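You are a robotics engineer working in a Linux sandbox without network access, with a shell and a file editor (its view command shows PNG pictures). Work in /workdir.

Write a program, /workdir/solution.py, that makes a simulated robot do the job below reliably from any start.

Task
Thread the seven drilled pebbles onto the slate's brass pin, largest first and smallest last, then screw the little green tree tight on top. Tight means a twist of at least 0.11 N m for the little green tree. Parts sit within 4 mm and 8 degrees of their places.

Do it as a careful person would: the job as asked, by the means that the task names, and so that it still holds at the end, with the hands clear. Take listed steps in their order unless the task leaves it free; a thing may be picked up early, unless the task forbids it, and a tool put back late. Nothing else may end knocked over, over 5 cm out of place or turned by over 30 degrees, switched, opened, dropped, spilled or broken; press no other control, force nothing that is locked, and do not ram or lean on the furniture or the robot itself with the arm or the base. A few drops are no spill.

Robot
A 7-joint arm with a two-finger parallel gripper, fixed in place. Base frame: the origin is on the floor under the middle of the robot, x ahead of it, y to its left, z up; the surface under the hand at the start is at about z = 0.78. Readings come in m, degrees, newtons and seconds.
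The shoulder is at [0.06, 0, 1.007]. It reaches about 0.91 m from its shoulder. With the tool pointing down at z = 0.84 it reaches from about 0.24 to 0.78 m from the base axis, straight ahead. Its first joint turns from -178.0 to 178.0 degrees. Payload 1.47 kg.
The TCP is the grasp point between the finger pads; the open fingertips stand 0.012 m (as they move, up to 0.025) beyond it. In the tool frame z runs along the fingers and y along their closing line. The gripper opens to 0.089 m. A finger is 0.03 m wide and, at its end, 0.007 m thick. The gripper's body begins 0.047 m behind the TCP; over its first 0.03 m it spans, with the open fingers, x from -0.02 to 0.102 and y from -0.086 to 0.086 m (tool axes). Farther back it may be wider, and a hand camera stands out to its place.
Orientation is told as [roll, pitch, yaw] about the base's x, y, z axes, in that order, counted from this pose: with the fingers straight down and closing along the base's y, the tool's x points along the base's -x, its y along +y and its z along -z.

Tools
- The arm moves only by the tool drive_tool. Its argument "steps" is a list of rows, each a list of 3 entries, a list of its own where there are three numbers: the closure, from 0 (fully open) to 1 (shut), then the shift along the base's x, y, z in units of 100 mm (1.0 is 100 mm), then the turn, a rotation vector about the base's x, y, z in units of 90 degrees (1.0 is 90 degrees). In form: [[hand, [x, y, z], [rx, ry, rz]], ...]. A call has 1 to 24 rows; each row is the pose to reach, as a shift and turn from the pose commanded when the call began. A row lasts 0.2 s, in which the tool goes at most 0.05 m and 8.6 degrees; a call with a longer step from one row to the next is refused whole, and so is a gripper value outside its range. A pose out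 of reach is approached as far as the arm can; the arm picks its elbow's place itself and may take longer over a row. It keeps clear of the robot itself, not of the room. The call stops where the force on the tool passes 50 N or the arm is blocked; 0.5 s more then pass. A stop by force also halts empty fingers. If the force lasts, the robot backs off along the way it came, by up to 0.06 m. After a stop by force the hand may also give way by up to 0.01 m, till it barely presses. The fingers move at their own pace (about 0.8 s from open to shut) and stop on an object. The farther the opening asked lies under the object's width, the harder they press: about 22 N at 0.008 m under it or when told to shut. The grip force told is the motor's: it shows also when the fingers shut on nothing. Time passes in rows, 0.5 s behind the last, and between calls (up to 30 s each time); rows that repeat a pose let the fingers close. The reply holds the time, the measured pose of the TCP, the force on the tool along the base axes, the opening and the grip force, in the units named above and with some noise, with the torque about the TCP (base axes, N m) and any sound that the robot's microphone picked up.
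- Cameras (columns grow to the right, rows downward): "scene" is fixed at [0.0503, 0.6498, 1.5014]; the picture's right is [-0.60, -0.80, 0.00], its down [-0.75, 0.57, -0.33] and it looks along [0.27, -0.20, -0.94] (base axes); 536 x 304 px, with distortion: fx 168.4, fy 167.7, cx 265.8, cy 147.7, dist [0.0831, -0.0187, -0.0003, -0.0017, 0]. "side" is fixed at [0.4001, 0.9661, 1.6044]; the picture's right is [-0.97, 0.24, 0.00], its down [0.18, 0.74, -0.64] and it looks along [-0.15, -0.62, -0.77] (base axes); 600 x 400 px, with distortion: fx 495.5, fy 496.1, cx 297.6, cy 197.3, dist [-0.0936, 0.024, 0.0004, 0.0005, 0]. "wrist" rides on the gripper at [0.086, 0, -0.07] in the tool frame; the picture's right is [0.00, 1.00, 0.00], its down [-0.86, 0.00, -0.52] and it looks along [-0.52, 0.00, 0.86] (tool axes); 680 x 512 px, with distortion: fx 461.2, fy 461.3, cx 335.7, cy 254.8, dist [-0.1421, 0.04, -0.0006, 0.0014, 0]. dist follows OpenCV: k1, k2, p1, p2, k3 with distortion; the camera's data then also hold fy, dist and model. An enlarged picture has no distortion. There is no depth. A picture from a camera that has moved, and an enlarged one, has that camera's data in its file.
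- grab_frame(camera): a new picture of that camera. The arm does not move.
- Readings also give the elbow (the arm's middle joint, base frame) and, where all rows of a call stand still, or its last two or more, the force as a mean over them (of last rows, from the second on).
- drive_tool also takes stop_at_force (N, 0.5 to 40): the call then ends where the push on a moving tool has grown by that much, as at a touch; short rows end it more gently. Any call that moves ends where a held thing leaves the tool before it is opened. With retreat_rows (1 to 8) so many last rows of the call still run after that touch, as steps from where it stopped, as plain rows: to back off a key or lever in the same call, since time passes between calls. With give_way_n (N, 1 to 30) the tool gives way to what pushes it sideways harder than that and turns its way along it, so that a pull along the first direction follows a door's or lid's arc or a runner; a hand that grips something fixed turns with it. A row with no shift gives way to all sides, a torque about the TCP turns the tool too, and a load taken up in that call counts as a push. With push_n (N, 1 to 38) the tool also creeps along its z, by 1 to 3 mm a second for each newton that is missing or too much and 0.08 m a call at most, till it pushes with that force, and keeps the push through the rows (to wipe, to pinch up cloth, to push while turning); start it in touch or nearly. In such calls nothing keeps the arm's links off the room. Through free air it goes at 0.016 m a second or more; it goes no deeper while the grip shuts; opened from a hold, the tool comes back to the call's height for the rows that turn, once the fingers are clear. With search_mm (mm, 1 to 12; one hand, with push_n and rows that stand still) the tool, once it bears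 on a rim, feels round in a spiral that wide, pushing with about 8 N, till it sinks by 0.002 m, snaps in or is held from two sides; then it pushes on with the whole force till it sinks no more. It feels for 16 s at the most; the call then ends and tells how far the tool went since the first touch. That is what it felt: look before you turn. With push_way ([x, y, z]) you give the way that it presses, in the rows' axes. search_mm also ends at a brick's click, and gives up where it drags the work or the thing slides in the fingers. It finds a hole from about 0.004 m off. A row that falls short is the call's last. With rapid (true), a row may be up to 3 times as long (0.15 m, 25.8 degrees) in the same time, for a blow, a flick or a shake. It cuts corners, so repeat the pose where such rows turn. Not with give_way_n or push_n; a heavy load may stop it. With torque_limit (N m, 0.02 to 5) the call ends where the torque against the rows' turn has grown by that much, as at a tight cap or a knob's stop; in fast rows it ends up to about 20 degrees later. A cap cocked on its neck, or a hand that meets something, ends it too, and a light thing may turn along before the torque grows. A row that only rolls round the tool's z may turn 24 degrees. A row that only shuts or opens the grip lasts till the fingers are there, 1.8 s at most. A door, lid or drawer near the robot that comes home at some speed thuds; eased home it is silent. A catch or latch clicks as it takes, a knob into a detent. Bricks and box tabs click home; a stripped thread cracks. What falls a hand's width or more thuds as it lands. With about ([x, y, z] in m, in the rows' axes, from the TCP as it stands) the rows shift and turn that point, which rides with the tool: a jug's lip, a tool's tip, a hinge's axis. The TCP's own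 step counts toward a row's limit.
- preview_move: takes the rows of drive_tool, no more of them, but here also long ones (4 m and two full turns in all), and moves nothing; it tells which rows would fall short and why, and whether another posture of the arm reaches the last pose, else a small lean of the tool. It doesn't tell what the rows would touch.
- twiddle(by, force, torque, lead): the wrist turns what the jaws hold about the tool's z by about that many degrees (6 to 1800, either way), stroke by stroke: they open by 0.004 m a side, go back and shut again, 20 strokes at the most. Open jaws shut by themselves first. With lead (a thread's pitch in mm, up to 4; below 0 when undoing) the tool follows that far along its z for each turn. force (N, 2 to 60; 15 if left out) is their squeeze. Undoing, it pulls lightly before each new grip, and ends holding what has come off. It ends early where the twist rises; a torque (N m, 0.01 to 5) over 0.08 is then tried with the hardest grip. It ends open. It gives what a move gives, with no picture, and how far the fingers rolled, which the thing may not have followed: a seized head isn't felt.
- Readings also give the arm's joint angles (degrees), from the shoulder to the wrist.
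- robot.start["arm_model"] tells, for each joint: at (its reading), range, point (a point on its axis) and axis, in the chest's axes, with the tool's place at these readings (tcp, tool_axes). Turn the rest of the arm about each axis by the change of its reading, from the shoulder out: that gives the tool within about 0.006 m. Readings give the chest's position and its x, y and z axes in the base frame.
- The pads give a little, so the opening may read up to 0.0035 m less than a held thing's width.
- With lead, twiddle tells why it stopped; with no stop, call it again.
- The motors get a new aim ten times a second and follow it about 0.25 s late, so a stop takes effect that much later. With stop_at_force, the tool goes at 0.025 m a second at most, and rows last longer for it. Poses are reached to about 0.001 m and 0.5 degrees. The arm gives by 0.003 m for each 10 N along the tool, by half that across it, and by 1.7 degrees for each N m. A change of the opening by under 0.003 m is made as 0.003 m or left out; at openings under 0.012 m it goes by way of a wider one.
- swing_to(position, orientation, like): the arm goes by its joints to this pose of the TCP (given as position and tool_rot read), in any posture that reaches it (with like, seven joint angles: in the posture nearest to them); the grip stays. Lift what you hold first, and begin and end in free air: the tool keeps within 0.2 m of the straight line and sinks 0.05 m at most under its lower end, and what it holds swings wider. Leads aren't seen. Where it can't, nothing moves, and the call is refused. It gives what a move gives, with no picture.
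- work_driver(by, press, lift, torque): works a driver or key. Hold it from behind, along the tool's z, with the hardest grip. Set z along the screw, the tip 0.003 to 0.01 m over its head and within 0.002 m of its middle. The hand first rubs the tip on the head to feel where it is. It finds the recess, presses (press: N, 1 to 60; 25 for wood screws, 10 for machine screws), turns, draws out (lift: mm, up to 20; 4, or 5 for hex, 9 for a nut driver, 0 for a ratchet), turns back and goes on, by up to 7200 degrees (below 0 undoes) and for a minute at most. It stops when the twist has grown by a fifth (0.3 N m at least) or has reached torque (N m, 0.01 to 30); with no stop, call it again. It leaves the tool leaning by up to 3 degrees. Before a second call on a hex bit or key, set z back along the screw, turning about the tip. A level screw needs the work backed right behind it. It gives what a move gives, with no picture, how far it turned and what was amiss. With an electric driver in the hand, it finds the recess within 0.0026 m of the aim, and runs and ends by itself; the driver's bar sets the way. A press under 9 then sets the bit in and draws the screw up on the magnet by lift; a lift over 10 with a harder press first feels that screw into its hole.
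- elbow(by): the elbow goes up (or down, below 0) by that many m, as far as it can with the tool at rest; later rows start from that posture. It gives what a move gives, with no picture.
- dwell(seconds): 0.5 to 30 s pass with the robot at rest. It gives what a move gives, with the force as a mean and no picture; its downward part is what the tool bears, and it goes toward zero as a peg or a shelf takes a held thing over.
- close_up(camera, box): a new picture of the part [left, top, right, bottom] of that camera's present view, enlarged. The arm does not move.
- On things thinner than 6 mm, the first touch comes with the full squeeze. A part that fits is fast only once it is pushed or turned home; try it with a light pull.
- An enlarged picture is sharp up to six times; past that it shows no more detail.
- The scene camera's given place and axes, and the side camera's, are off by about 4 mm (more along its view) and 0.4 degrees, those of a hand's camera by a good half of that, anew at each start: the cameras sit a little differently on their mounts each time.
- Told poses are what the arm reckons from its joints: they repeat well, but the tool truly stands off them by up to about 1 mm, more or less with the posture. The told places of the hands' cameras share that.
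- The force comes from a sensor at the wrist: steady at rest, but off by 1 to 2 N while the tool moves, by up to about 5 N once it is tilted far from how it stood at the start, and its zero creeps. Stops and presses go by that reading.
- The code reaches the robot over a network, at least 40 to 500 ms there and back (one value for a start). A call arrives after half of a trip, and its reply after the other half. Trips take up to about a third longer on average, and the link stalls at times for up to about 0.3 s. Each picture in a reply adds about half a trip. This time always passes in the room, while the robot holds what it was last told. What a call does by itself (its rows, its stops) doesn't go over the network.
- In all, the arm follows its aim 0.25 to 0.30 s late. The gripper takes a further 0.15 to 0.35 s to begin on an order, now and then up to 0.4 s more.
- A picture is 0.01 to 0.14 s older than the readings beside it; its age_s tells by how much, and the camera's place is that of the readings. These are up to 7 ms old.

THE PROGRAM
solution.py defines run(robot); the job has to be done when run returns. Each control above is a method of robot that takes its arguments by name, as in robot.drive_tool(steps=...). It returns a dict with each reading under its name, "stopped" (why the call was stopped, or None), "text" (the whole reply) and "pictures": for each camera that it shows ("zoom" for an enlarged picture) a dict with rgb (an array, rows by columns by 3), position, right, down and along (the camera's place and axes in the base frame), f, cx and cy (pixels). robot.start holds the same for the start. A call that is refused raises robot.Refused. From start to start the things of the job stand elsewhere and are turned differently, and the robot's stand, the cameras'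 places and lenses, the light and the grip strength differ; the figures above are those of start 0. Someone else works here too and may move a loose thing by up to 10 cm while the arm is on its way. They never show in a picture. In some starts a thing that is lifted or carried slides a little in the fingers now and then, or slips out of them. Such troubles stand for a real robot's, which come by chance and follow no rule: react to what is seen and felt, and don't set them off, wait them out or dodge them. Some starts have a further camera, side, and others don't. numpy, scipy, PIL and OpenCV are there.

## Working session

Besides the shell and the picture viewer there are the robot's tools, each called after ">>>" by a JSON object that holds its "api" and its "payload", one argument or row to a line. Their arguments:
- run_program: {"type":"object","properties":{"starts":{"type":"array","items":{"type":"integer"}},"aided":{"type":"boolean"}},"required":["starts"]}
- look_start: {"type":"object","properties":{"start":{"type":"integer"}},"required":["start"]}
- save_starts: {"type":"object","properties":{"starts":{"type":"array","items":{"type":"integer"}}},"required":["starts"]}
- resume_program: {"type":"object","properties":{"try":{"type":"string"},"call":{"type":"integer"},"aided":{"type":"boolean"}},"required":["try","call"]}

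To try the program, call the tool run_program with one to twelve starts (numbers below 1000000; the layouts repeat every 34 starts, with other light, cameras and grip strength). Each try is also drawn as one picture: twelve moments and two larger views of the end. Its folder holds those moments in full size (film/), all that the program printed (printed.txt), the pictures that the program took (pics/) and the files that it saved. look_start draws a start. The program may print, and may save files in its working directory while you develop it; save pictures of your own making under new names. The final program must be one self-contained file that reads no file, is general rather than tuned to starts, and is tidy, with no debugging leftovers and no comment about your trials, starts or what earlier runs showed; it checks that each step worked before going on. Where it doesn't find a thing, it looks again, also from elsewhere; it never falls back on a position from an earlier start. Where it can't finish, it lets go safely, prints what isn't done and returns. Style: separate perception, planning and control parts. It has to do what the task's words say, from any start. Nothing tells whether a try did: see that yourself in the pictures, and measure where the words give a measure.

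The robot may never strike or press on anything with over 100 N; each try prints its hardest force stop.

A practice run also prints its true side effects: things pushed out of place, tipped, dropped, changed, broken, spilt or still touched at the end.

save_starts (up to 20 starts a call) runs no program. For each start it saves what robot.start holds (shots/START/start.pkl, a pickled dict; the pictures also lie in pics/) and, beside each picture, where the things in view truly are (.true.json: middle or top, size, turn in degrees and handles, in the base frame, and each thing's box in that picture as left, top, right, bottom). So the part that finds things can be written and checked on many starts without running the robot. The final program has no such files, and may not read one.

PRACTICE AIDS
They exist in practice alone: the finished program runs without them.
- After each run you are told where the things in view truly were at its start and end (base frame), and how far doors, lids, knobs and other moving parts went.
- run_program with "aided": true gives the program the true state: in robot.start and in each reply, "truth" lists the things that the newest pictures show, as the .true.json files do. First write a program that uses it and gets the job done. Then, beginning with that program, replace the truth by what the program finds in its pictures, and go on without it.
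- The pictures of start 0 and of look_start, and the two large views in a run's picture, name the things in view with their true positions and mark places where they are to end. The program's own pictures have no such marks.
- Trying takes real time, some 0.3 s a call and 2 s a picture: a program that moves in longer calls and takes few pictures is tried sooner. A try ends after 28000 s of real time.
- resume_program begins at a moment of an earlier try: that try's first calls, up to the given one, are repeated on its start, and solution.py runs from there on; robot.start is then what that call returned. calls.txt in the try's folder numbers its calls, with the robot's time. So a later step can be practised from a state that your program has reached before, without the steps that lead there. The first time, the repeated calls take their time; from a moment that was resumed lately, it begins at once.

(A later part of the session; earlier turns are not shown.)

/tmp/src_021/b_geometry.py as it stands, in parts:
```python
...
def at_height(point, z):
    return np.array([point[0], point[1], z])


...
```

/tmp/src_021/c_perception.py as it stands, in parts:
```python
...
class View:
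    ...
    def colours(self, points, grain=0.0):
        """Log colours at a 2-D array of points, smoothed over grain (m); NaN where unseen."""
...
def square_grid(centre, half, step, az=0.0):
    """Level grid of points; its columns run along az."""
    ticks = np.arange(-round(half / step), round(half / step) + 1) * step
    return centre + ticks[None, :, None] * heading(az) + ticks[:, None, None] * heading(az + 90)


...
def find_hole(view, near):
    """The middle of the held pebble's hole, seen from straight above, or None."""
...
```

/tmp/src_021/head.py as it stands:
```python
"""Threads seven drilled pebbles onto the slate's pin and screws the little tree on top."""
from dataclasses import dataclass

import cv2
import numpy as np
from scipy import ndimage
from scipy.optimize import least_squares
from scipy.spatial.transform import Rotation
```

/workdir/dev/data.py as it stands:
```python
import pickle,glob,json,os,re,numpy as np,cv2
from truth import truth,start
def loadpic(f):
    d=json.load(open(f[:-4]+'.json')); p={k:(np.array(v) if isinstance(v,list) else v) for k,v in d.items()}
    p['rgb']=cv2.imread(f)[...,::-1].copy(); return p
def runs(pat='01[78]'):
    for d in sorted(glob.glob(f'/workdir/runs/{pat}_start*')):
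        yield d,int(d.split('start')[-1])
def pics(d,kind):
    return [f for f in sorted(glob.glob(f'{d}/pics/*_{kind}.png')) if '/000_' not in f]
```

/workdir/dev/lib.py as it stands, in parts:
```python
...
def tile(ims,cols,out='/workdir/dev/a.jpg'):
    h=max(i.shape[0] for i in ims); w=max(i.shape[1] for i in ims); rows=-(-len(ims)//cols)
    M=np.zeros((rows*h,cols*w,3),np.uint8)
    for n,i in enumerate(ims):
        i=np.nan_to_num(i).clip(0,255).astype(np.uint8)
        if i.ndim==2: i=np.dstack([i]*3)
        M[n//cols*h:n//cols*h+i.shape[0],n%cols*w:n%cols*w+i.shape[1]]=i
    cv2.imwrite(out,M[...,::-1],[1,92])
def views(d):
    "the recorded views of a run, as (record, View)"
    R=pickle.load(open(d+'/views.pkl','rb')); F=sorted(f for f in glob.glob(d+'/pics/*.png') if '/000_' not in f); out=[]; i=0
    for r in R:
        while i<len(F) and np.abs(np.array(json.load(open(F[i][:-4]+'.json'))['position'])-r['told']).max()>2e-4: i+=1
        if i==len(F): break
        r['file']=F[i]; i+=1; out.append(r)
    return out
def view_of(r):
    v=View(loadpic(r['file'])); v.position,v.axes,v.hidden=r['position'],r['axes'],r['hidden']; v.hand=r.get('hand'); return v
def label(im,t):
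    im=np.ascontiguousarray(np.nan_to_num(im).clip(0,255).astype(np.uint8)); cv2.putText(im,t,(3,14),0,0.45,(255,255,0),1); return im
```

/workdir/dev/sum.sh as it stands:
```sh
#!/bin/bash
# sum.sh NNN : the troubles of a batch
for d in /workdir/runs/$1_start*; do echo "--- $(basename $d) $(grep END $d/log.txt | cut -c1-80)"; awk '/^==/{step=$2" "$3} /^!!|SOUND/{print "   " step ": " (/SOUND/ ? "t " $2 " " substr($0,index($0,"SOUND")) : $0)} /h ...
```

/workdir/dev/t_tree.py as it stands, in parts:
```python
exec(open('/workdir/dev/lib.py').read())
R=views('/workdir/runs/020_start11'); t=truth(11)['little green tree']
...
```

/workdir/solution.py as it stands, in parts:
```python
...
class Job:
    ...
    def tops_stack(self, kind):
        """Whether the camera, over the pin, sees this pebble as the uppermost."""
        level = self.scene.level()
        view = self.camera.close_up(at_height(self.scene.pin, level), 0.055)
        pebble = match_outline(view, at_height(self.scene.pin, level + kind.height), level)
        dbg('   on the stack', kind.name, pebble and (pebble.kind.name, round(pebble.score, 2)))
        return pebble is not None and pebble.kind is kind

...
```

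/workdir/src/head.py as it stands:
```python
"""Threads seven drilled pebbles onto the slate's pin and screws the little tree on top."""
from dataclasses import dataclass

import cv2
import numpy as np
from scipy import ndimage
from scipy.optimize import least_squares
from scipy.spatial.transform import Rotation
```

>>> {"api": "run_program", "payload": {
  "starts": [7,13,17,21,25,32,9,24,26,1,2,3],
  "aided": true
}}

```text
start 7: the program ran to its end; ended at 820 s after 460 calls; force stops 0; side effects: none; picture: runs/022_start7/film.png
truly, at the start (base frame, m): slate cairn base middle [0.334, 0.489, 0.857], turned -45.0 degrees; grey drilled pebble middle [0.45, 0.281, 0.789], turned -167.0 degrees; red drilled pebble middle [0.278, 0.635, 0.789], turned 73.0 degrees; white drilled pebble middle [0.168, 0.529, 0.789], turned -117.0 degrees; green drilled pebble middle [0.368, 0.342, 0.788], turned 42.0 degrees; black drilled pebble middle [0.414, 0.561, 0.788], turned 94.0 degrees; yellow drilled pebble middle [0.205, 0.43, 0.788], turned -17.0 degrees; blue drilled pebble middle [0.149, 0.638, 0.788], turned 3.0 degrees; little green tree middle [0.492, 0.471, 0.799], turned 77.0 degrees; coiler crank middle [0.419, 0.649, 0.899], turned to 0.0 degrees (shut 0.0, open 360.0)
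truly, at the end (base frame, m): slate cairn base middle [0.335, 0.489, 0.857], turned -45.0 degrees; grey drilled pebble middle [0.334, 0.487, 0.813], turned -55.0 degrees; red drilled pebble middle [0.333, 0.487, 0.831], turned 127.0 degrees; white drilled pebble middle [0.333, 0.488, 0.849], turned -55.0 degrees; green drilled pebble middle [0.334, 0.487, 0.867], turned 126.0 degrees; black drilled pebble middle [0.334, 0.487, 0.884], turned -54.0 degrees; yellow drilled pebble middle [0.334, 0.487, 0.9], turned -7.0 degrees; blue drilled pebble middle [0.333, 0.487, 0.916], turned -11.0 degrees; little green tree middle [0.333, 0.488, 0.959], turned 79.0 degrees; coiler crank middle [0.419, 0.649, 0.899], turned to 0.0 degrees (shut 0.0, open 360.0); coiler reel middle [0.408, 0.762, 0.82], turned to 0.0 degrees (shut 0.0, open 360.0); bead dish middle [0.565, 0.637, 0.806], turned -45.0 degrees
truly, parts that move: coiler crank turns from 0 (shut) to 360 (open) degrees: 0 at the start, 0 to 0 on the way, 0 at the end; coiler reel turns from 0 (shut) to 360 (open) degrees: 0 at the start, 0 to 0 on the way, 0 at the end; turntable switch slides from 0 (shut) to 16 (open) mm: 0 at the start, 0 to 0 on the way, 0 at the end; bead scale tare button slides from 0 (shut) to 2 (open) mm: -0 at the start, -0 to -0 on the way, -0 at the end
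Done: the pebbles are on the pin and the tree is tight.

start 13: the program ran to its end; ended at 781 s after 451 calls; force stops 0; side effects: none; picture: runs/022_start13/film.png
truly, at the start (base frame, m): slate cairn base middle [0.377, 0.348, 0.857], turned -46.0 degrees; grey drilled pebble middle [0.223, 0.344, 0.789], turned -35.0 degrees; red drilled pebble middle [0.228, 0.479, 0.789], turned -40.0 degrees; white drilled pebble middle [0.063, 0.54, 0.789], turned 44.0 degrees; green drilled pebble middle [0.49, 0.149, 0.788], turned 19.0 degrees; black drilled pebble middle [0.496, 0.425, 0.788], turned -28.0 degrees; yellow drilled pebble middle [0.165, 0.633, 0.788], turned -36.0 degrees; blue drilled pebble middle [0.321, 0.525, 0.788], turned -176.0 degrees; little green tree middle [0.127, 0.443, 0.799], turned 16.0 degrees; coiler crank middle [0.454, 0.543, 0.899], turned to 0.0 degrees (shut 0.0, open 360.0); coiler reel middle [0.443, 0.656, 0.82], turned to 0.0 degrees (shut 0.0, open 360.0)
truly, at the end (base frame, m): slate cairn base middle [0.377, 0.348, 0.857], turned -47.0 degrees; grey drilled pebble middle [0.375, 0.346, 0.813], turned -67.0 degrees; red drilled pebble middle [0.375, 0.348, 0.831], turned -19.0 degrees; white drilled pebble middle [0.376, 0.346, 0.849], turned -16.0 degrees; green drilled pebble middle [0.376, 0.346, 0.867], turned 112.0 degrees; black drilled pebble middle [0.376, 0.347, 0.884], turned -21.0 degrees; yellow drilled pebble middle [0.375, 0.346, 0.9], turned -63.0 degrees; blue drilled pebble middle [0.376, 0.347, 0.916], turned 159.0 degrees; little green tree middle [0.375, 0.347, 0.959], turned 157.0 degrees; coiler crank middle [0.455, 0.543, 0.899], turned to -0.5 degrees (shut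 0.0, open 360.0); bead dish middle [0.601, 0.531, 0.806], turned -45.0 degrees; coiler reel middle [0.443, 0.656, 0.82], turned to 0.0 degrees (shut 0.0, open 360.0)
truly, parts that move: coiler crank turns from 0 (shut) to 360 (open) degrees: 0 at the start, -0.5 to 0 on the way, -0.5 at the end; coiler reel turns from 0 (shut) to 360 (open) degrees: 0 at the start, 0 to 0 on the way, 0 at the end; turntable switch slides from 0 (shut) to 16 (open) mm: 0 at the start, 0 to 0 on the way, 0 at the end; curing cabinet door turns from 0 (shut) to 100 (open) degrees: 0 at the start, 0 to 0 on the way, 0 at the end; bead scale tare button slides from 0 (shut) to 2 (open) mm: -0 at the start, -0 to -0 on the way, -0 at the end
Done: the pebbles are on the pin and the tree is tight.

start 17: the program ran to its end; ended at 819 s after 485 calls; force stops 0; side effects: none; picture: runs/022_start17/film.png
truly, at the start (base frame, m): slate cairn base middle [0.345, 0.486, 0.857], turned -47.0 degrees; grey drilled pebble middle [0.51, 0.43, 0.789], turned 5.0 degrees; red drilled pebble middle [0.274, 0.623, 0.789], turned 27.0 degrees; white drilled pebble middle [0.104, 0.585, 0.789], turned 67.0 degrees; green drilled pebble middle [0.436, 0.546, 0.788], turned -143.0 degrees; black drilled pebble middle [0.471, 0.208, 0.788], turned 101.0 degrees; yellow drilled pebble middle [0.466, 0.327, 0.788], turned -131.0 degrees; blue drilled pebble middle [0.201, 0.526, 0.788], turned 179.0 degrees; little green tree middle [0.273, 0.364, 0.799], turned -123.0 degrees; coiler crank middle [0.419, 0.649, 0.899], turned to 0.0 degrees (shut 0.0, open 360.0)
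truly, at the end (base frame, m): slate cairn base middle [0.345, 0.486, 0.857], turned -48.0 degrees; grey drilled pebble middle [0.343, 0.485, 0.813], turned -4.0 degrees; red drilled pebble middle [0.343, 0.486, 0.831], turned -5.0 degrees; white drilled pebble middle [0.343, 0.486, 0.849], turned 122.0 degrees; green drilled pebble middle [0.344, 0.486, 0.867], turned -141.0 degrees; black drilled pebble middle [0.342, 0.486, 0.884], turned 126.0 degrees; yellow drilled pebble middle [0.343, 0.486, 0.9], turned 172.0 degrees; blue drilled pebble middle [0.344, 0.485, 0.916], turned 175.0 degrees; little green tree middle [0.343, 0.486, 0.959], turned -154.0 degrees; coiler crank middle [0.419, 0.648, 0.899], turned to 0.3 degrees (shut 0.0, open 360.0); coiler reel middle [0.408, 0.762, 0.82], turned to 0.0 degrees (shut 0.0, open 360.0); bead dish middle [0.577, 0.643, 0.806], turned -40.0 degrees; twisted copper offcut middle [0.517, 0.737, 0.781], turned -45.0 degrees
truly, parts that move: coiler crank turns from 0 (shut) to 360 (open) degrees: 0 at the start, 0 to 0.6 on the way, 0.3 at the end; coiler reel turns from 0 (shut) to 360 (open) degrees: 0 at the start, 0 to 0 on the way, 0 at the end; turntable switch slides from 0 (shut) to 16 (open) mm: 0 at the start, 0 to 0 on the way, 0 at the end; start key of the curing cabinet slides from 0 (shut) to 2 (open) mm: -0 at the start, -0 to -0 on the way, -0 at the end; bead scale tare button slides from 0 (shut) to 2 (open) mm: -0 at the start, -0 to -0 on the way, -0 at the end
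Done: the pebbles are on the pin and the tree is tight.

start 21: the program ran to its end; ended at 741 s after 443 calls; force stops 0; side effects: none; picture: runs/022_start21/film.png
truly, at the start (base frame, m): slate cairn base middle [0.458, 0.377, 0.857], turned 119.0 degrees; grey drilled pebble middle [0.377, 0.261, 0.789], turned -19.0 degrees; red drilled pebble middle [0.198, 0.42, 0.789], turned 78.0 degrees; white drilled pebble middle [0.306, 0.402, 0.789], turned -133.0 degrees; green drilled pebble middle [0.571, 0.233, 0.788], turned -110.0 degrees; black drilled pebble middle [0.443, 0.146, 0.788], turned -5.0 degrees; yellow drilled pebble middle [0.3, 0.611, 0.788], turned 160.0 degrees; blue drilled pebble middle [0.032, 0.493, 0.788], turned -35.0 degrees; little green tree middle [0.251, 0.315, 0.799], turned -102.0 degrees; coiler crank middle [0.419, 0.578, 0.899], turned to 0.0 degrees (shut 0.0, open 360.0); tree pendant in its resin mould middle [0.672, 0.326, 0.786], turned -45.0 degrees; pliers middle [0.663, 0.427, 0.788], turned 45.0 degrees
truly, at the end (base frame, m): slate cairn base middle [0.458, 0.377, 0.857], turned 119.0 degrees; grey drilled pebble middle [0.461, 0.377, 0.813], turned -23.0 degrees; red drilled pebble middle [0.46, 0.377, 0.831], turned 67.0 degrees; white drilled pebble middle [0.46, 0.378, 0.849], turned 156.0 degrees; green drilled pebble middle [0.46, 0.379, 0.867], turned -83.0 degrees; black drilled pebble middle [0.459, 0.378, 0.884], turned 108.0 degrees; yellow drilled pebble middle [0.459, 0.378, 0.9], turned 163.0 degrees; blue drilled pebble middle [0.329, 0.404, 0.794], turned -144.0 degrees; little green tree middle [0.251, 0.315, 0.799], turned -102.0 degrees; pliers middle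 [0.733, 0.507, 0.807], turned 42.0 degrees; bead scale tare button middle [0.752, 0.498, 0.799], slid to -0.0 (shut 0.0, open 0.002); half-twisted copper tree middle [0.753, 0.393, 0.845], turned -45.0 degrees; bead dish middle [0.565, 0.566, 0.806], turned -45.0 degrees; tree pendant in its resin mould middle [0.672, 0.326, 0.786], turned -45.0 degrees; lid of the jar of blue glass beads middle [0.633, 0.697, 0.869], turned -45.0 degrees; amethyst chip middle [0.808, 0.468, 0.787], turned -45.0 degrees
truly, parts that move: coiler crank turns from 0 (shut) to 360 (open) degrees: 0 at the start, 0 to 0 on the way, 0 at the end; bead scale tare button slides from 0 (shut) to 2 (open) mm: -0 at the start, -0 to -0 on the way, -0 at the end; coiler reel turns from 0 (shut) to 360 (open) degrees: 0 at the start, 0 to 0 on the way, 0 at the end; start key of the curing cabinet slides from 0 (shut) to 2 (open) mm: -0 at the start, -0 to -0 on the way, -0 at the end; turntable switch slides from 0 (shut) to 16 (open) mm: 0 at the start, 0 to 0 on the way, 0 at the end; curing cabinet door turns from 0 (shut) to 100 (open) degrees: 0 at the start, 0 to 0 on the way, 0 at the end; turntable plate turns from 0 (shut) to 360 (open) degrees: 0 at the start, 0 to 0 on the way, 0 at the end
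Not done, as the camera can't get there. Not on the pin: blue, tree. The tree is not screwed tight.

start 25: the program ran to its end; ended at 916 s after 475 calls; force stops 0; side effects: none; picture: runs/022_start25/film.png
truly, at the start (base frame, m): slate cairn base middle [0.299, 0.447, 0.857], turned -128.0 degrees; grey drilled pebble middle [0.441, 0.355, 0.789], turned 113.0 degrees; red drilled pebble middle [0.377, 0.548, 0.789], turned -42.0 degrees; white drilled pebble middle [0.171, 0.595, 0.789], turned -5.0 degrees; green drilled pebble middle [0.597, 0.278, 0.788], turned -110.0 degrees; black drilled pebble middle [0.564, 0.401, 0.788], turned -4.0 degrees; yellow drilled pebble middle [0.512, 0.264, 0.788], turned 127.0 degrees; blue drilled pebble middle [0.134, 0.511, 0.788], turned 25.0 degrees; little green tree middle [0.511, 0.522, 0.799], turned 54.0 degrees
truly, at the end (base frame, m): slate cairn base middle [0.3, 0.447, 0.857], turned -129.0 degrees; grey drilled pebble middle [0.298, 0.45, 0.813], turned 176.0 degrees; red drilled pebble middle [0.299, 0.449, 0.831], turned -11.0 degrees; white drilled pebble middle [0.299, 0.448, 0.849], turned -5.0 degrees; green drilled pebble middle [0.299, 0.449, 0.867], turned 177.0 degrees; black drilled pebble middle [0.299, 0.45, 0.884], turned -5.0 degrees; yellow drilled pebble middle [0.299, 0.448, 0.9], turned 121.0 degrees; blue drilled pebble middle [0.298, 0.448, 0.916], turned -59.0 degrees; little green tree middle [0.299, 0.449, 0.959], turned 38.0 degrees; coiler crank middle [0.525, 0.613, 0.899], turned to 0.0 degrees (shut 0.0, open 360.0)
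truly, parts that move: coiler crank turns from 0 (shut) to 360 (open) degrees: 0 at the start, 0 to 0 on the way, 0 at the end; bead scale tare button slides from 0 (shut) to 2 (open) mm: -0 at the start, -0 to -0 on the way, -0 at the end; coiler reel turns from 0 (shut) to 360 (open) degrees: 0 at the start, 0 to 0 on the way, 0 at the end; turntable switch slides from 0 (shut) to 16 (open) mm: 0 at the start, 0 to 0 on the way, 0 at the end
Done: the pebbles are on the pin and the tree is tight.

start 32: the program ran to its end; ended at 579 s after 347 calls; force stops 0; side effects: none; picture: runs/022_start32/film.png
truly, at the start (base frame, m): slate cairn base middle [0.253, 0.486, 0.857], turned -48.0 degrees; grey drilled pebble middle [0.208, 0.345, 0.789], turned -135.0 degrees; red drilled pebble middle [0.163, 0.578, 0.789], turned 76.0 degrees; white drilled pebble middle [-0.047, 0.631, 0.789], turned -60.0 degrees; green drilled pebble middle [0.447, 0.348, 0.788], turned -11.0 degrees; black drilled pebble middle [0.411, 0.425, 0.788], turned 78.0 degrees; yellow drilled pebble middle [0.122, 0.388, 0.788], turned 159.0 degrees; blue drilled pebble middle [0.099, 0.668, 0.788], turned 27.0 degrees; little green tree middle [0.298, 0.587, 0.799], turned 146.0 degrees; coiler crank middle [0.348, 0.649, 0.899], turned to 0.0 degrees (shut 0.0, open 360.0); bead dish middle [0.495, 0.637, 0.806], turned -45.0 degrees; pliers middle [0.593, 0.498, 0.788], turned 45.0 degrees; tree pendant in its resin mould middle [0.601, 0.396, 0.786], turned -45.0 degrees; coiler reel middle [0.337, 0.762, 0.82], turned to 0.0 degrees (shut 0.0, open 360.0); twisted copper offcut middle [0.447, 0.737, 0.781], turned -45.0 degrees
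truly, at the end (base frame, m): slate cairn base middle [0.299, 0.413, 0.857], turned -48.0 degrees; grey drilled pebble middle [0.209, 0.344, 0.789], turned -138.0 degrees; red drilled pebble middle [0.163, 0.578, 0.789], turned 76.0 degrees; white drilled pebble middle [-0.047, 0.631, 0.789], turned -60.0 degrees; green drilled pebble middle [0.447, 0.348, 0.788], turned -11.0 degrees; black drilled pebble middle [0.411, 0.425, 0.788], turned 78.0 degrees; yellow drilled pebble middle [0.122, 0.388, 0.788], turned 159.0 degrees; blue drilled pebble middle [0.099, 0.668, 0.788], turned 27.0 degrees; little green tree middle [0.298, 0.587, 0.799], turned 146.0 degrees; coiler crank middle [0.348, 0.649, 0.899], turned to 0.0 degrees (shut 0.0, open 360.0)
truly, parts that move: coiler crank turns from 0 (shut) to 360 (open) degrees: 0 at the start, 0 to 0 on the way, 0 at the end; coiler reel turns from 0 (shut) to 360 (open) degrees: 0 at the start, 0 to 0 on the way, 0 at the end; turntable switch slides from 0 (shut) to 16 (open) mm: 0 at the start, 0 to 0 on the way, 0 at the end; bead scale tare button slides from 0 (shut) to 2 (open) mm: -0 at the start, -0 to -0 on the way, -0 at the end; start key of the curing cabinet slides from 0 (shut) to 2 (open) mm: -0 at the start, -0 to -0 on the way, -0 at the end; curing cabinet door turns from 0 (shut) to 100 (open) degrees: 0 at the start, 0 to 0 on the way, 0 at the end
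Not done, as the arm found no way. Not on the pin: grey, red, white, green, black, yellow, blue, tree. The tree is not screwed tight.

start 9: the program ran to its end; ended at 816 s after 456 calls; force stops 0; side effects: none; picture: runs/022_start9/film.png
truly, at the start (base frame, m): slate cairn base middle [0.45, 0.572, 0.857], turned -145.0 degrees; grey drilled pebble middle [0.376, 0.309, 0.789], turned -89.0 degrees; red drilled pebble middle [0.269, 0.588, 0.789], turned -87.0 degrees; white drilled pebble middle [0.187, 0.664, 0.789], turned -5.0 degrees; green drilled pebble middle [0.52, 0.388, 0.788], turned -41.0 degrees; black drilled pebble middle [0.651, 0.381, 0.788], turned -63.0 degrees; yellow drilled pebble middle [0.23, 0.446, 0.788], turned -152.0 degrees; blue drilled pebble middle [0.192, 0.49, 0.788], turned 29.0 degrees; little green tree middle [0.307, 0.419, 0.799], turned 90.0 degrees; coiler crank middle [0.454, 0.684, 0.899], turned to 0.0 degrees (shut 0.0, open 360.0)
truly, at the end (base frame, m): slate cairn base middle [0.366, 0.525, 0.857], turned -143.0 degrees; grey drilled pebble middle [0.366, 0.526, 0.813], turned -56.0 degrees; red drilled pebble middle [0.366, 0.527, 0.831], turned -96.0 degrees; white drilled pebble middle [0.365, 0.527, 0.849], turned -5.0 degrees; green drilled pebble middle [0.364, 0.528, 0.867], turned -54.0 degrees; black drilled pebble middle [0.365, 0.526, 0.884], turned -46.0 degrees; yellow drilled pebble middle [0.365, 0.527, 0.9], turned 175.0 degrees; blue drilled pebble middle [0.365, 0.526, 0.916], turned -4.0 degrees; little green tree middle [0.365, 0.527, 0.959], turned 47.0 degrees; coiler crank middle [0.454, 0.684, 0.899], turned to 0.0 degrees (shut 0.0, open 360.0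); coiler reel middle [0.443, 0.797, 0.82], turned to 0.0 degrees (shut 0.0, open 360.0); bead dish middle [0.601, 0.672, 0.806], turned -45.0 degrees
truly, parts that move: coiler crank turns from 0 (shut) to 360 (open) degrees: 0 at the start, 0 to 0 on the way, 0 at the end; coiler reel turns from 0 (shut) to 360 (open) degrees: 0 at the start, 0 to 0 on the way, 0 at the end; turntable switch slides from 0 (shut) to 16 (open) mm: 0 at the start, 0 to 0 on the way, 0 at the end; start key of the curing cabinet slides from 0 (shut) to 2 (open) mm: -0 at the start, -0 to -0 on the way, -0 at the end; bead scale tare button slides from 0 (shut) to 2 (open) mm: -0 at the start, -0 to -0 on the way, -0 at the end; curing cabinet door turns from 0 (shut) to 100 (open) degrees: 0 at the start, 0 to 0 on the way, 0 at the end
Done: the pebbles are on the pin and the tree is tight.

start 24: the program ran to its end; ended at 779 s after 464 calls; force stops 0; side effects: none; picture: runs/022_start24/film.png
truly, at the start (base frame, m): slate cairn base middle [0.416, 0.59, 0.857], turned 66.0 degrees; grey drilled pebble middle [0.557, 0.371, 0.789], turned 144.0 degrees; red drilled pebble middle [0.202, 0.732, 0.789], turned 0.0 degrees; white drilled pebble middle [0.133, 0.662, 0.789], turned 53.0 degrees; green drilled pebble middle [0.455, 0.245, 0.788], turned 20.0 degrees; black drilled pebble middle [0.364, 0.428, 0.788], turned 70.0 degrees; yellow drilled pebble middle [0.18, 0.555, 0.788], turned -29.0 degrees; blue drilled pebble middle [0.225, 0.644, 0.788], turned 47.0 degrees; little green tree middle [0.265, 0.473, 0.799], turned 21.0 degrees; coiler crank middle [0.49, 0.648, 0.899], turned to 0.0 degrees (shut 0.0, open 360.0)
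truly, at the end (base frame, m): slate cairn base middle [0.417, 0.59, 0.857], turned 48.0 degrees; grey drilled pebble middle [0.418, 0.588, 0.813], turned -104.0 degrees; red drilled pebble middle [0.417, 0.589, 0.831], turned -16.0 degrees; white drilled pebble middle [0.418, 0.588, 0.849], turned 5.0 degrees; green drilled pebble middle [0.417, 0.589, 0.867], turned 78.0 degrees; black drilled pebble middle [0.418, 0.589, 0.884], turned 7.0 degrees; yellow drilled pebble middle [0.418, 0.588, 0.9], turned -27.0 degrees; blue drilled pebble middle [0.418, 0.588, 0.916], turned 1.0 degrees; little green tree middle [0.417, 0.588, 0.959], turned 173.0 degrees; coiler crank middle [0.49, 0.648, 0.899], turned to 0.0 degrees (shut 0.0, open 360.0); coiler reel middle [0.479, 0.762, 0.82], turned to 0.0 degrees (shut 0.0, open 360.0); bead dish middle [0.636, 0.636, 0.806], turned -45.0 degrees; twisted copper offcut middle [0.589, 0.737, 0.781], turned -45.0 degrees; turntable switch middle [0.523, 0.832, 0.802], slid to 0.0 (shut 0.0, open 0.016); lid of the jar of blue glass beads middle [0.704, 0.767, 0.869], turned -45.0 degrees; twisted brass offcut middle [0.628, 0.748, 0.781], turned -45.0 degrees
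truly, parts that move: coiler crank turns from 0 (shut) to 360 (open) degrees: 0 at the start, 0 to 0 on the way, 0 at the end; coiler reel turns from 0 (shut) to 360 (open) degrees: 0 at the start, 0 to 0 on the way, 0 at the end; start key of the curing cabinet slides from 0 (shut) to 2 (open) mm: -0 at the start, -0 to -0 on the way, -0 at the end; curing cabinet door turns from 0 (shut) to 100 (open) degrees: 0 at the start, 0 to 0 on the way, 0 at the end; turntable switch slides from 0 (shut) to 16 (open) mm: 0 at the start, 0 to 0 on the way, 0 at the end; bead scale tare button slides from 0 (shut) to 2 (open) mm: -0 at the start, -0 to -0 on the way, -0 at the end
Done: the pebbles are on the pin and the tree is tight.

start 26: the program ran to its end; ended at 866 s after 513 calls; force stops 0; side effects: none; picture: runs/022_start26/film.png
truly, at the start (base frame, m): slate cairn base middle [0.456, 0.562, 0.857], turned -129.0 degrees; grey drilled pebble middle [0.448, 0.292, 0.789], turned -100.0 degrees; red drilled pebble middle [0.241, 0.536, 0.789], turned 134.0 degrees; white drilled pebble middle [0.081, 0.695, 0.789], turned 76.0 degrees; green drilled pebble middle [0.337, 0.493, 0.788], turned 41.0 degrees; black drilled pebble middle [0.572, 0.432, 0.788], turned 12.0 degrees; yellow drilled pebble middle [0.327, 0.378, 0.788], turned 61.0 degrees; blue drilled pebble middle [0.223, 0.735, 0.788], turned 19.0 degrees; little green tree middle [0.595, 0.262, 0.799], turned 4.0 degrees; coiler crank middle [0.454, 0.684, 0.899], turned to 0.0 degrees (shut 0.0, open 360.0)
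truly, at the end (base frame, m): slate cairn base middle [0.456, 0.563, 0.857], turned -129.0 degrees; grey drilled pebble middle [0.455, 0.565, 0.813], turned -161.0 degrees; red drilled pebble middle [0.455, 0.565, 0.831], turned 19.0 degrees; white drilled pebble middle [0.456, 0.565, 0.849], turned 13.0 degrees; green drilled pebble middle [0.455, 0.564, 0.867], turned 21.0 degrees; black drilled pebble middle [0.456, 0.565, 0.884], turned 16.0 degrees; yellow drilled pebble middle [0.455, 0.564, 0.9], turned 5.0 degrees; blue drilled pebble middle [0.455, 0.564, 0.916], turned -19.0 degrees; little green tree middle [0.455, 0.565, 0.959], turned -167.0 degrees; coiler crank middle [0.454, 0.684, 0.899], turned to 0.0 degrees (shut 0.0, open 360.0); bead dish middle [0.601, 0.672, 0.806], turned -45.0 degrees; coiler reel middle [0.443, 0.797, 0.82], turned to 0.0 degrees (shut 0.0, open 360.0); lid of the jar of blue glass beads middle [0.668, 0.803, 0.869], turned -45.0 degrees; twisted copper offcut middle [0.553, 0.773, 0.781], turned -45.0 degrees; pliers middle [0.699, 0.533, 0.788], turned 45.0 degrees; twisted brass offcut middle [0.592, 0.783, 0.781], turned -45.0 degrees
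truly, parts that move: coiler crank turns from 0 (shut) to 360 (open) degrees: 0 at the start, 0 to 0 on the way, 0 at the end; coiler reel turns from 0 (shut) to 360 (open) degrees: 0 at the start, 0 to 0 on the way, 0 at the end; turntable switch slides from 0 (shut) to 16 (open) mm: 0 at the start, 0 to 0 on the way, 0 at the end; curing cabinet door turns from 0 (shut) to 100 (open) degrees: 0 at the start, 0 to 0 on the way, 0 at the end
Done: the pebbles are on the pin and the tree is tight.

start 1: the program ran to its end; ended at 918 s after 494 calls; force stops 0; side effects: none; picture: runs/022_start1/film.png
truly, at the start (base frame, m): slate cairn base middle [0.288, 0.601, 0.857], turned 65.0 degrees; grey drilled pebble middle [0.385, 0.29, 0.789], turned -11.0 degrees; red drilled pebble middle [0.285, 0.402, 0.789], turned -15.0 degrees; white drilled pebble middle [0.027, 0.627, 0.789], turned 68.0 degrees; green drilled pebble middle [0.517, 0.451, 0.788], turned 64.0 degrees; black drilled pebble middle [0.175, 0.479, 0.788], turned -3.0 degrees; yellow drilled pebble middle [0.356, 0.467, 0.788], turned 33.0 degrees; blue drilled pebble middle [0.152, 0.703, 0.788], turned -20.0 degrees; little green tree middle [0.455, 0.53, 0.799], turned 179.0 degrees
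truly, at the end (base frame, m): slate cairn base middle [0.288, 0.601, 0.857], turned 64.0 degrees; grey drilled pebble middle [0.29, 0.6, 0.813], turned 4.0 degrees; red drilled pebble middle [0.29, 0.6, 0.831], turned -47.0 degrees; white drilled pebble middle [0.291, 0.599, 0.849], turned 4.0 degrees; green drilled pebble middle [0.29, 0.599, 0.867], turned 139.0 degrees; black drilled pebble middle [0.291, 0.599, 0.884], turned -47.0 degrees; yellow drilled pebble middle [0.29, 0.6, 0.9], turned 15.0 degrees; blue drilled pebble middle [0.29, 0.6, 0.916], turned -52.0 degrees; little green tree middle [0.289, 0.599, 0.959], turned 149.0 degrees; coiler crank middle [0.384, 0.684, 0.899], turned to 0.0 degrees (shut 0.0, open 360.0); coiler reel middle [0.373, 0.797, 0.82], turned to 0.0 degrees (shut 0.0, open 360.0); bead dish middle [0.53, 0.672, 0.806], turned -45.0 degrees; turntable switch middle [0.417, 0.867, 0.802], slid to 0.0 (shut 0.0, open 0.016); lid of the jar of blue glass beads middle [0.597, 0.803, 0.869], turned -45.0 degrees; turquoise sapling set in fresh resin middle [0.261, 0.924, 0.83], turned -45.0 degrees
truly, parts that move: coiler crank turns from 0 (shut) to 360 (open) degrees: 0 at the start, 0 to 0 on the way, 0 at the end; bead scale tare button slides from 0 (shut) to 2 (open) mm: -0 at the start, -0 to -0 on the way, -0 at the end; coiler reel turns from 0 (shut) to 360 (open) degrees: 0 at the start, 0 to 0 on the way, 0 at the end; turntable switch slides from 0 (shut) to 16 (open) mm: 0 at the start, 0 to 0 on the way, 0 at the end; curing cabinet door turns from 0 (shut) to 100 (open) degrees: 0 at the start, 0 to 0 on the way, 0 at the end
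Done: the pebbles are on the pin and the tree is tight.
While withdrawing: the hand can't rise.

start 2: the program ran to its end; ended at 758 s after 385 calls; force stops 0; side effects: none; picture: runs/022_start2/film.png
truly, at the start (base frame, m): slate cairn base middle [0.284, 0.457, 0.857], turned -163.0 degrees; grey drilled pebble middle [0.342, 0.24, 0.789], turned 52.0 degrees; red drilled pebble middle [0.209, 0.619, 0.789], turned 94.0 degrees; white drilled pebble middle [0.124, 0.53, 0.789], turned 51.0 degrees; green drilled pebble middle [0.529, 0.309, 0.788], turned 169.0 degrees; black drilled pebble middle [0.475, 0.429, 0.788], turned -7.0 degrees; yellow drilled pebble middle [0.437, 0.364, 0.788], turned 29.0 degrees; blue drilled pebble middle [0.154, 0.395, 0.788], turned -30.0 degrees; little green tree middle [0.25, 0.285, 0.799], turned 178.0 degrees; coiler crank middle [0.384, 0.613, 0.899], turned to 0.0 degrees (shut 0.0, open 360.0); coiler reel middle [0.373, 0.727, 0.82], turned to 0.0 degrees (shut 0.0, open 360.0)
truly, at the end (base frame, m): slate cairn base middle [0.284, 0.457, 0.857], turned -164.0 degrees; grey drilled pebble middle [0.283, 0.461, 0.813], turned 123.0 degrees; red drilled pebble middle [0.284, 0.46, 0.831], turned 134.0 degrees; white drilled pebble middle [0.284, 0.459, 0.849], turned -2.0 degrees; green drilled pebble middle [0.285, 0.459, 0.867], turned 180.0 degrees; black drilled pebble middle [0.284, 0.46, 0.884], turned 34.0 degrees; yellow drilled pebble middle [0.284, 0.46, 0.9], turned 127.0 degrees; blue drilled pebble middle [0.283, 0.459, 0.916], turned -52.0 degrees; little green tree middle [0.284, 0.459, 0.959], turned 29.0 degrees; coiler crank middle [0.384, 0.613, 0.899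], turned to 0.0 degrees (shut 0.0, open 360.0); coiler reel middle [0.373, 0.727, 0.82], turned to 0.0 degrees (shut 0.0, open 360.0); bead dish middle [0.53, 0.601, 0.806], turned -45.0 degrees
truly, parts that move: coiler crank turns from 0 (shut) to 360 (open) degrees: 0 at the start, 0 to 0 on the way, 0 at the end; coiler reel turns from 0 (shut) to 360 (open) degrees: 0 at the start, 0 to 0 on the way, 0 at the end; start key of the curing cabinet slides from 0 (shut) to 2 (open) mm: -0 at the start, -0 to -0 on the way, -0 at the end; curing cabinet door turns from 0 (shut) to 100 (open) degrees: 0 at the start, 0 to 0 on the way, 0 at the end; curing time switch slides from 0 (shut) to 16 (open) mm: 0 at the start, 0 to 0 on the way, 0 at the end; turntable switch slides from 0 (shut) to 16 (open) mm: 0 at the start, 0 to 0 on the way, 0 at the end; bead scale tare button slides from 0 (shut) to 2 (open) mm: -0 at the start, -0 to -0 on the way, -0 at the end
Done: the pebbles are on the pin and the tree is tight.

start 3: the program ran to its end; ended at 1402 s after 757 calls; force stops 0; side effects: none; picture: runs/022_start3/film.png
truly, at the start (base frame, m): slate cairn base middle [0.492, 0.556, 0.857], turned -69.0 degrees; grey drilled pebble middle [0.443, 0.374, 0.789], turned -101.0 degrees; red drilled pebble middle [0.359, 0.442, 0.789], turned -126.0 degrees; white drilled pebble middle [0.145, 0.745, 0.789], turned 98.0 degrees; green drilled pebble middle [0.607, 0.469, 0.788], turned -157.0 degrees; black drilled pebble middle [0.292, 0.483, 0.788], turned 28.0 degrees; yellow drilled pebble middle [0.305, 0.618, 0.788], turned -34.0 degrees; blue drilled pebble middle [0.235, 0.565, 0.788], turned 72.0 degrees; little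 green tree middle [0.584, 0.286, 0.799], turned 40.0 degrees
truly, at the end (base frame, m): slate cairn base middle [0.546, 0.633, 0.857], turned -67.0 degrees; grey drilled pebble middle [0.543, 0.634, 0.813], turned -162.0 degrees; red drilled pebble middle [0.545, 0.633, 0.831], turned -162.0 degrees; white drilled pebble middle [0.544, 0.634, 0.849], turned 17.0 degrees; green drilled pebble middle [0.544, 0.634, 0.867], turned -160.0 degrees; black drilled pebble middle [0.544, 0.634, 0.884], turned 16.0 degrees; yellow drilled pebble middle [0.543, 0.634, 0.9], turned -178.0 degrees; blue drilled pebble middle [0.544, 0.634, 0.916], turned 3.0 degrees; little green tree middle [0.544, 0.634, 0.963], turned -178.0 degrees; coiler crank middle [0.49, 0.719, 0.899], turned to 0.0 degrees (shut 0.0, open 360.0); coiler reel middle [0.479, 0.833, 0.82], turned to 0.0 degrees (shut 0.0, open 360.0); bead dish middle [0.636, 0.707, 0.806], turned -45.0 degrees; lid of the jar of blue glass beads middle [0.703, 0.838, 0.869], turned -45.0 degrees; twisted copper offcut middle [0.588, 0.808, 0.781], turned -45.0 degrees; twisted brass offcut middle [0.627, 0.819, 0.781], turned -45.0 degrees; turntable switch middle [0.523, 0.902, 0.802], slid to 0.0 (shut 0.0, open 0.016)
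truly, parts that move: coiler crank turns from 0 (shut) to 360 (open) degrees: 0 at the start, 0 to 0 on the way, 0 at the end; bead scale tare button slides from 0 (shut) to 2 (open) mm: -0 at the start, -0 to -0 on the way, -0 at the end; coiler reel turns from 0 (shut) to 360 (open) degrees: 0 at the start, 0 to 0 on the way, 0 at the end; turntable switch slides from 0 (shut) to 16 (open) mm: 0 at the start, 0 to 0 on the way, 0 at the end; curing cabinet door turns from 0 (shut) to 100 (open) degrees: 0 at the start, 0 to 0 on the way, 0 at the end
Not done, as the tree's crown is out of reach. Not on the pin: nothing. The tree is not screwed tight.
```

```bash
cd /workdir; dev/sum.sh 022 | uniq -c | cut -c4- | head -150
```

```text
   1 --- 022_start1 END [] True 917.7
   1    thread grey: hole shift 1.6
   1    thread grey: !! trouble: the held pebble's hole isn't to be seen
   4    thread blue: !! refused it found no way there; nothing moved
   1    thread blue: !! trouble: the arm found no way
   4    thread blue: !! refused it found no way there; nothing moved
   1    thread blue: !! trouble: the arm found no way
   1    thread blue: !! trouble: it lies otherwise than thought
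   1    thread blue: !! trouble: it has to be taken anew at a handier place
   1 --- 022_start13 END [] True 781.2
   4    survey : !! refused it found no way there; nothing moved
   1    thread green: hole shift 1.8
   1    thread green: hole shift 1.7
   1    thread green: !! trouble: the held pebble's hole isn't to be seen
   1 --- 022_start17 END [] True 818.6
   1    thread grey: !! trouble: it slipped out of the fingers
   1    thread green: !! trouble: it lies otherwise than thought
   1    thread green: hole shift 20.1
   1    thread green: !! not down
   1    thread green: hole shift 14.0
   1    thread green: hole shift 18.4
   1    thread green: hole shift 21.7
   1    thread green: hole shift 9.5
   1    thread green: hole shift 1.6
   1    thread green: !! trouble: the held pebble's hole isn't to be seen
   1    thread green: hole shift 2.0
   1    fit_tree : !! trouble: it isn't where it was
   1 --- 022_start2 END [] True 757.6
   1 --- 022_start21 END ['blue', 'tree'] False 741.1
   1    thread grey: hole shift 1.6
   1    thread white: !! trouble: it lies otherwise than thought
   1    thread white: !! trouble: it has to be taken anew at a handier place
   1    thread black: hole shift 2.0
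   1    thread yellow: !! trouble: the held pebble's hole isn't to be seen
   1    thread blue: !! trouble: it isn't where it was
   1    thread blue: t 557.6 SOUND thud
   1    thread blue: !! trouble: it slipped out of the fingers
   2    thread blue: !! trouble: it isn't where it was
   1    thread blue: !! trouble: it lies otherwise than thought
   1    thread blue: !! trouble: the hand was stopped on its way
   1    thread blue: hole shift 8.9
   1    thread blue: hole shift 2.1
   1    thread blue: !! not down
   1    thread blue: hole shift 7.1
   1    thread blue: hole shift 7.3
   1    thread blue: hole shift 7.5
   1    thread blue: hole shift 7.4
   1    thread blue: !! not down
   1    thread blue: hole shift 7.1
   1    thread blue: hole shift 7.3
   1    thread blue: !! not down
   1    thread blue: !! trouble: the pebble doesn't go down the pin
   1    thread blue: t 729.4 SOUND click
   5    thread blue: !! trouble: the camera can't get there
   1 --- 022_start24 END [] True 779.4
   1    thread green: hole shift 1.6
   1    thread green: hole shift 1.7
   1    thread green: !! trouble: the held pebble's hole isn't to be seen
   1    thread green: hole shift 1.7
   1    thread black: !! trouble: it slipped out of the fingers
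   1 --- 022_start25 END [] True 915.6
   1    thread grey: !! trouble: the held pebble's hole isn't to be seen
   1    thread green: !! trouble: it lies otherwise than thought
   1    thread green: !! trouble: it has to be taken anew at a handier place
   1    fit_tree : !! trouble: it has to be taken anew at a handier place
   1 --- 022_start26 END [] True 866.1
   1    thread yellow: hole shift 1.7
   1    thread yellow: hole shift 1.8
   1    thread yellow: !! trouble: the held pebble's hole isn't to be seen
   1    thread yellow: hole shift 1.6
   2    thread yellow: !! trouble: the held pebble's hole isn't to be seen
   1    thread yellow: hole shift 1.7
   1    thread yellow: hole shift 1.8
   1 --- 022_start3 END [] False 1402.3
   1    calibrate : !! trouble: the pin isn't where it was
   1    calibrate : !! no route
   2    thread grey: !! trouble: the held pebble's hole isn't to be seen
   1    thread grey: hole shift 1.6
   4    thread grey: !! trouble: the held pebble's hole isn't to be seen
   1    thread grey: hole shift 1.7
   2    thread grey: !! trouble: the held pebble's hole isn't to be seen
   1    thread grey: hole shift 1.6
   1    thread grey: !! trouble: the held pebble's hole isn't to be seen
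   1    thread grey: hole shift 2.0
   1    thread grey: !! trouble: the held pebble's hole isn't to be seen
   1    thread black: !! trouble: the held pebble's hole isn't to be seen
   1    thread yellow: !! no route
   1 --- 022_start32 END ['grey', 'red', 'white', 'green', 'black', 'yellow', 'blue', 'tree'] False 5
   1    calibrate : !! trouble: the pin isn't where it was
   4    thread grey: !! refused it found no way there; nothing moved
   1    thread grey: !! trouble: the arm found no way
   4    thread grey: !! refused it found no way there; nothing moved
   1    thread grey: !! trouble: the arm found no way
   4    thread grey: !! refused it found no way there; nothing moved
   1    thread grey: !! trouble: the arm found no way
   4    thread grey: !! refused it found no way there; nothing moved
   1    thread grey: !! trouble: the arm found no way
   4    thread grey: !! refused it found no way there; nothing moved
   1    thread grey: !! trouble: the arm found no way
   4    thread grey: !! refused it found no way there; nothing moved
   1    thread grey: !! trouble: the arm found no way
   1    thread grey: !! trouble: it slipped out of the fingers
   4    thread grey: !! refused it found no way there; nothing moved
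   1    thread grey: !! trouble: the arm found no way
   4    thread grey: !! refused it found no way there; nothing moved
   1    thread grey: !! trouble: the arm found no way
   4    thread grey: !! refused it found no way there; nothing moved
   1    thread grey: !! trouble: the arm found no way
   4    thread grey: !! refused it found no way there; nothing moved
   1    thread grey: !! trouble: the arm found no way
   4    thread grey: !! refused it found no way there; nothing moved
   1    thread grey: !! trouble: the arm found no way
   1 --- 022_start7 END [] True 819.9
   1    thread black: !! trouble: it isn't where it was
   1    thread black: !! trouble: it has to be taken anew at a handier place
   1    thread black: !! trouble: it slipped out of the fingers
   1    thread black: !! trouble: it has to be taken anew at a handier place
   1    thread black: t 371.7 SOUND thud
   1    thread black: !! trouble: it slipped out of the fingers
   1 --- 022_start9 END [] True 815.5
   1    calibrate : !! trouble: the pin isn't where it was
   1    thread green: !! trouble: the held pebble's hole isn't to be seen
```

```bash
cd /workdir && for d in runs/022_*; do echo $(basename $d) $(grep '   twist' $d/log.txt | awk '{printf "%s ", $2}') ' Fz' $(grep '   twist' $d/log.txt | tail -1 | cut -d'[' -f2); done; for d in runs/022_*; do echo $(basename $d) $(grep 'on the stack' $d/log.txt | sed "s/   on the stack //; s/[(',)]//g" | awk '{printf "%s:%s:%s ", $1,$2,$3}'); done; for d in runs/022_*; do stat -c '%y' $d/solution.py $d/printed.txt | cut -c12-19 | tr '\n' ' '; echo $d; done
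```

```text
022_start1 0.081 0.107 0.144 0.164 0.177 0.224 0.241 0.264  Fz 1.15 0.71 3.82]
022_start13 0.076 0.113 0.126 0.146 0.179 0.206 0.229 0.253  Fz -1.3 -0.56 5.44]
022_start17 0.100 0.127 0.160 0.187 0.220 0.230 0.273  Fz -0.98 -1.85 3.92]
022_start2 0.087 0.117 0.124 0.141 0.161 0.197 0.211 0.264  Fz -0.83 -1.75 5.61]
022_start21  Fz
022_start24 0.099 0.083 0.116 0.116 0.189 0.189 0.209 0.219 0.213 0.226 0.264  Fz -0.17 2.21 3.99]
022_start25 0.087 0.107 0.130 0.147 0.187 0.220 0.263  Fz -1.45 -1.91 4.65]
022_start26 0.101 0.138 0.151 0.191 0.175 0.185 0.208 0.268  Fz 0.8 -1.58 4.58]
022_start3  Fz
022_start32  Fz
022_start7 0.097 0.137 0.117 0.157 0.183 0.227 0.247 0.260  Fz 1.57 1.19 3.72]
022_start9 0.088 0.101 0.128 0.135 0.181 0.215 0.245 0.275  Fz 0.98 1.08 3.72]
022_start1 grey:None: grey:grey:0.16 red:red:0.25 white:white:0.37 green:green:0.44 black:black:0.55 yellow:yellow:0.49 blue:yellow:0.48 blue:blue:0.49
022_start13 grey:grey:0.22 red:red:0.45 white:white:0.5 green:white:0.71 green:green:0.47 black:black:0.5 yellow:yellow:0.39 blue:blue:0.52
022_start17 grey:None: grey:grey:0.19 red:red:0.39 white:white:0.43 green:white:0.52 green:green:0.38 black:black:0.56 yellow:yellow:0.47 blue:blue:0.5
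022_start2 grey:grey:0.23 red:red:0.31 white:white:0.55 green:green:0.36 black:black:0.49 yellow:yellow:0.47 blue:blue:0.53
022_start21 grey:grey:0.13 red:red:0.29 white:red:0.12 white:white:0.33 green:green:0.38 black:black:0.49 yellow:black:0.54 yellow:yellow:0.49 blue:yellow:0.37 blue:yellow:0.38 blue:yellow:0.4 blue:yellow:0.39 blue:yellow:0.38
022_start24 grey:grey:0.27 red:red:0.43 white:white:0.43 green:white:0.5 green:green:0.46 black:green:0.32 black:black:0.46 yellow:yellow:0.54 blue:blue:0.53
022_start25 grey:None: grey:grey:0.25 red:red:0.48 white:white:0.51 green:white:0.72 green:green:0.42 black:black:0.5 yellow:yellow:0.51 blue:blue:0.58
022_start26 grey:grey:0.25 red:red:0.49 white:white:0.5 green:green:0.43 black:black:0.53 yellow:black:0.53 yellow:black:0.53 yellow:black:0.55 yellow:yellow:0.46 blue:blue:0.54
022_start3 grey:None: grey:None: grey:None: grey:None: grey:None: grey:None: grey:None: grey:None: grey:None: grey:None: grey:grey:0.15 red:red:0.31 white:white:0.43 green:green:0.42 black:green:0.45 black:black:0.49 yellow:yellow:0.51 blue:blue:0.51
022_start32 grey:None: grey:None: grey:None: grey:None: grey:None: grey:None: grey:None: grey:None: grey:None: grey:None: grey:None:
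022_start7 grey:grey:0.25 red:red:0.28 white:white:0.59 green:green:0.41 black:green:0.46 black:green:0.48 black:green:0.47 black:black:0.46 yellow:yellow:0.42 blue:blue:0.55
022_start9 grey:grey:0.27 red:red:0.39 white:white:0.44 green:white:0.57 green:green:0.43 black:black:0.52 yellow:yellow:0.47 blue:blue:0.51
13:44:45 14:08:00 runs/022_start1
13:45:44 14:05:28 runs/022_start13
13:45:43 14:06:47 runs/022_start17
13:45:16 14:05:39 runs/022_start2
13:45:16 13:59:52 runs/022_start21
13:44:44 14:06:32 runs/022_start24
13:45:16 14:07:28 runs/022_start25
13:44:44 14:06:46 runs/022_start26
13:44:44 14:10:44 runs/022_start3
13:45:40 13:54:47 runs/022_start32
13:45:11 14:06:23 runs/022_start7
13:45:48 14:06:34 runs/022_start9
```

```bash
cd /workdir && grep -E '^==|hole|!!|view .*line_up' runs/022_start3/log.txt | head -60 | cut -c1-120; grep -E '^==|hole|!!|view .*line_up' runs/022_start26/log.txt | awk '/yellow/{c++} c==1' | cut -c1-120
```

```text
== survey
== calibrate
!! trouble: the pin isn't where it was
== calibrate
!! no route
== thread grey
view 16 line_up 88.3 drift [ 0.6 -0.2 -0. ]
   hole score 0.74 [-0.15 -0.15  0.  ]
   hole shift 0.8 off pin [-68.1477 -22.1727]
view 17 line_up 92.7 drift [ 0.   0.4 -0. ]
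   hole score 0.68 [1.5 1.2 0. ]
   hole shift 1.3 off pin [0.4191 0.8609]
view 18 line_up 95.8 drift [ 0.5  0.5 -0.8]
   hole score 0.70 [ 0.   -1.05  0.  ]
   hole shift 1.3 off pin [ 0.3849 -1.0314]
view 19 line_up 98.8 drift [ 0.3  0.5 -0.5]
   hole score 0.67 [0.75 1.5  0.  ]
   hole shift 1.4 off pin [0.2215 1.5379]
view 20 line_up 101.8 drift [0.3 0.6 0.2]
   hole score 0.71 [ 0.  -1.5  0. ]
   hole shift 1.4 off pin [-0.2777 -0.6006]
!! trouble: the held pebble's hole isn't to be seen
== thread grey
view 27 line_up 163.9 drift [ 0.5 -0.1 -0. ]
   hole score 0.74 [1.2 0.  0. ]
   hole shift 0.7 off pin [-66.8691 -21.4253]
view 28 line_up 169.8 drift [ 0.7 -0.2  0.3]
   hole score 0.68 [ 0.15 -0.6   0.  ]
   hole shift 1.1 off pin [ 0.3928 -1.0432]
view 29 line_up 172.8 drift [0.9 0.1 0.3]
   hole score 0.68 [0.   1.35 0.  ]
   hole shift 1.4 off pin [0.4916 1.5043]
view 30 line_up 175.8 drift [0.4 0.5 0.1]
   hole score 0.68 [ 0.6  -1.35  0.  ]
   hole shift 1.5 off pin [ 0.1726 -1.091 ]
view 31 line_up 178.8 drift [ 0.5  0.2 -0.3]
   hole score 0.69 [0.3 1.8 0. ]
   hole shift 1.5 off pin [0.2092 1.425 ]
!! trouble: the held pebble's hole isn't to be seen
== thread grey
view 38 line_up 241.2 drift [ 0.3 -0.1 -0.1]
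   hole score 0.74 [ 0.3 -0.6  0. ]
   hole shift 0.5 off pin [-66.9088 -21.655 ]
view 39 line_up 245.7 drift [ 0.5  0.1 -0. ]
   hole score 0.68 [0.75 1.05 0.  ]
   hole shift 1.1 off pin [0.7704 0.9966]
view 40 line_up 248.7 drift [-0.3  0.6 -0.1]
   hole score 0.70 [-0.15 -1.05  0.  ]
   hole shift 1.4 off pin [-0.5488 -1.0447]
view 41 line_up 251.8 drift [0.2 0.1 0.3]
   hole score 0.68 [0.3  1.65 0.  ]
   hole shift 1.6 off pin [-0.0116  1.6162]
view 42 line_up 254.8 drift [-0.2 -0.2 -0.1]
   hole score 0.72 [ 0.  -1.2  0. ]
   hole shift 1.1 off pin [-0.2731 -1.1755]
!! trouble: the held pebble's hole isn't to be seen
== thread grey
view 49 line_up 317.3 drift [0.3 0.5 0.2]
   hole score 0.73 [-0.6 -0.3  0. ]
   hole shift 0.7 off pin [-67.3188 -21.584 ]
== thread yellow
view 44 line_up 333.3 drift [-0.4  0.2  0.1]
   hole score 0.72 [-1.35  0.6   0.  ]
   hole shift 1.1 off pin [-43.1865  -2.5211]
view 45 line_up 336.4 drift [-0.1 -0.1 -0.2]
   hole score 0.72 [ 0.6 -0.6  0. ]
   hole shift 1.2 off pin [ 1.3233 -0.8748]
view 46 line_up 338.8 drift [ 0.3 -0.1  0.5]
   hole score 0.70 [-1.35  1.2   0.  ]
   hole shift 1.7 off pin [-0.4208  1.3508]
view 47 line_up 341.1 drift [-0.   0.6  0.4]
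   hole score 0.73 [ 0.3  -1.95  0.  ]
   hole shift 1.8 off pin [ 0.8731 -0.9502]
view 48 line_up 343.5 drift [-0.5 -0.  -0.2]
   hole score 0.71 [-0.75  1.5   0.  ]
   hole shift 1.5 off pin [-0.8837  1.2894]
!! trouble: the held pebble's hole isn't to be seen
```

```bash
cd /workdir && cat > dev/t_hole.py <<'E'
exec(open('/workdir/dev/lib.py').read())
ims=[]
for a in sys.argv[1:]:
    d,ids=a.split(':'); R=views('/workdir/runs/'+d.replace('_','_start'))
    for i in ids.split(','):
        r=R[int(i)]; v=view_of(r)
        near=v.hand[0]+v.hand[1]@np.array([0.0,0,0.0]); near=at_height(v.position, near[2]-0.012)
        seen=find_hole(v,near)
        if seen is None: seen=near
        pts=square_grid(seen,0.008,0.00005); c=np.exp(v.colours(pts))-8
        im=np.ascontiguousarray(np.nan_to_num(c).clip(0,255).astype(np.uint8))
        cv2.circle(im,(160,160),75,(0,255,0),1)
        ims.append(label(im,'%s %s'%(d,i)))
tile(ims,5)
E
python3 dev/t_hole.py 022_3:16,17,18,19,20 022_26:44,45,46,47,48
```

```text
(no output)
```

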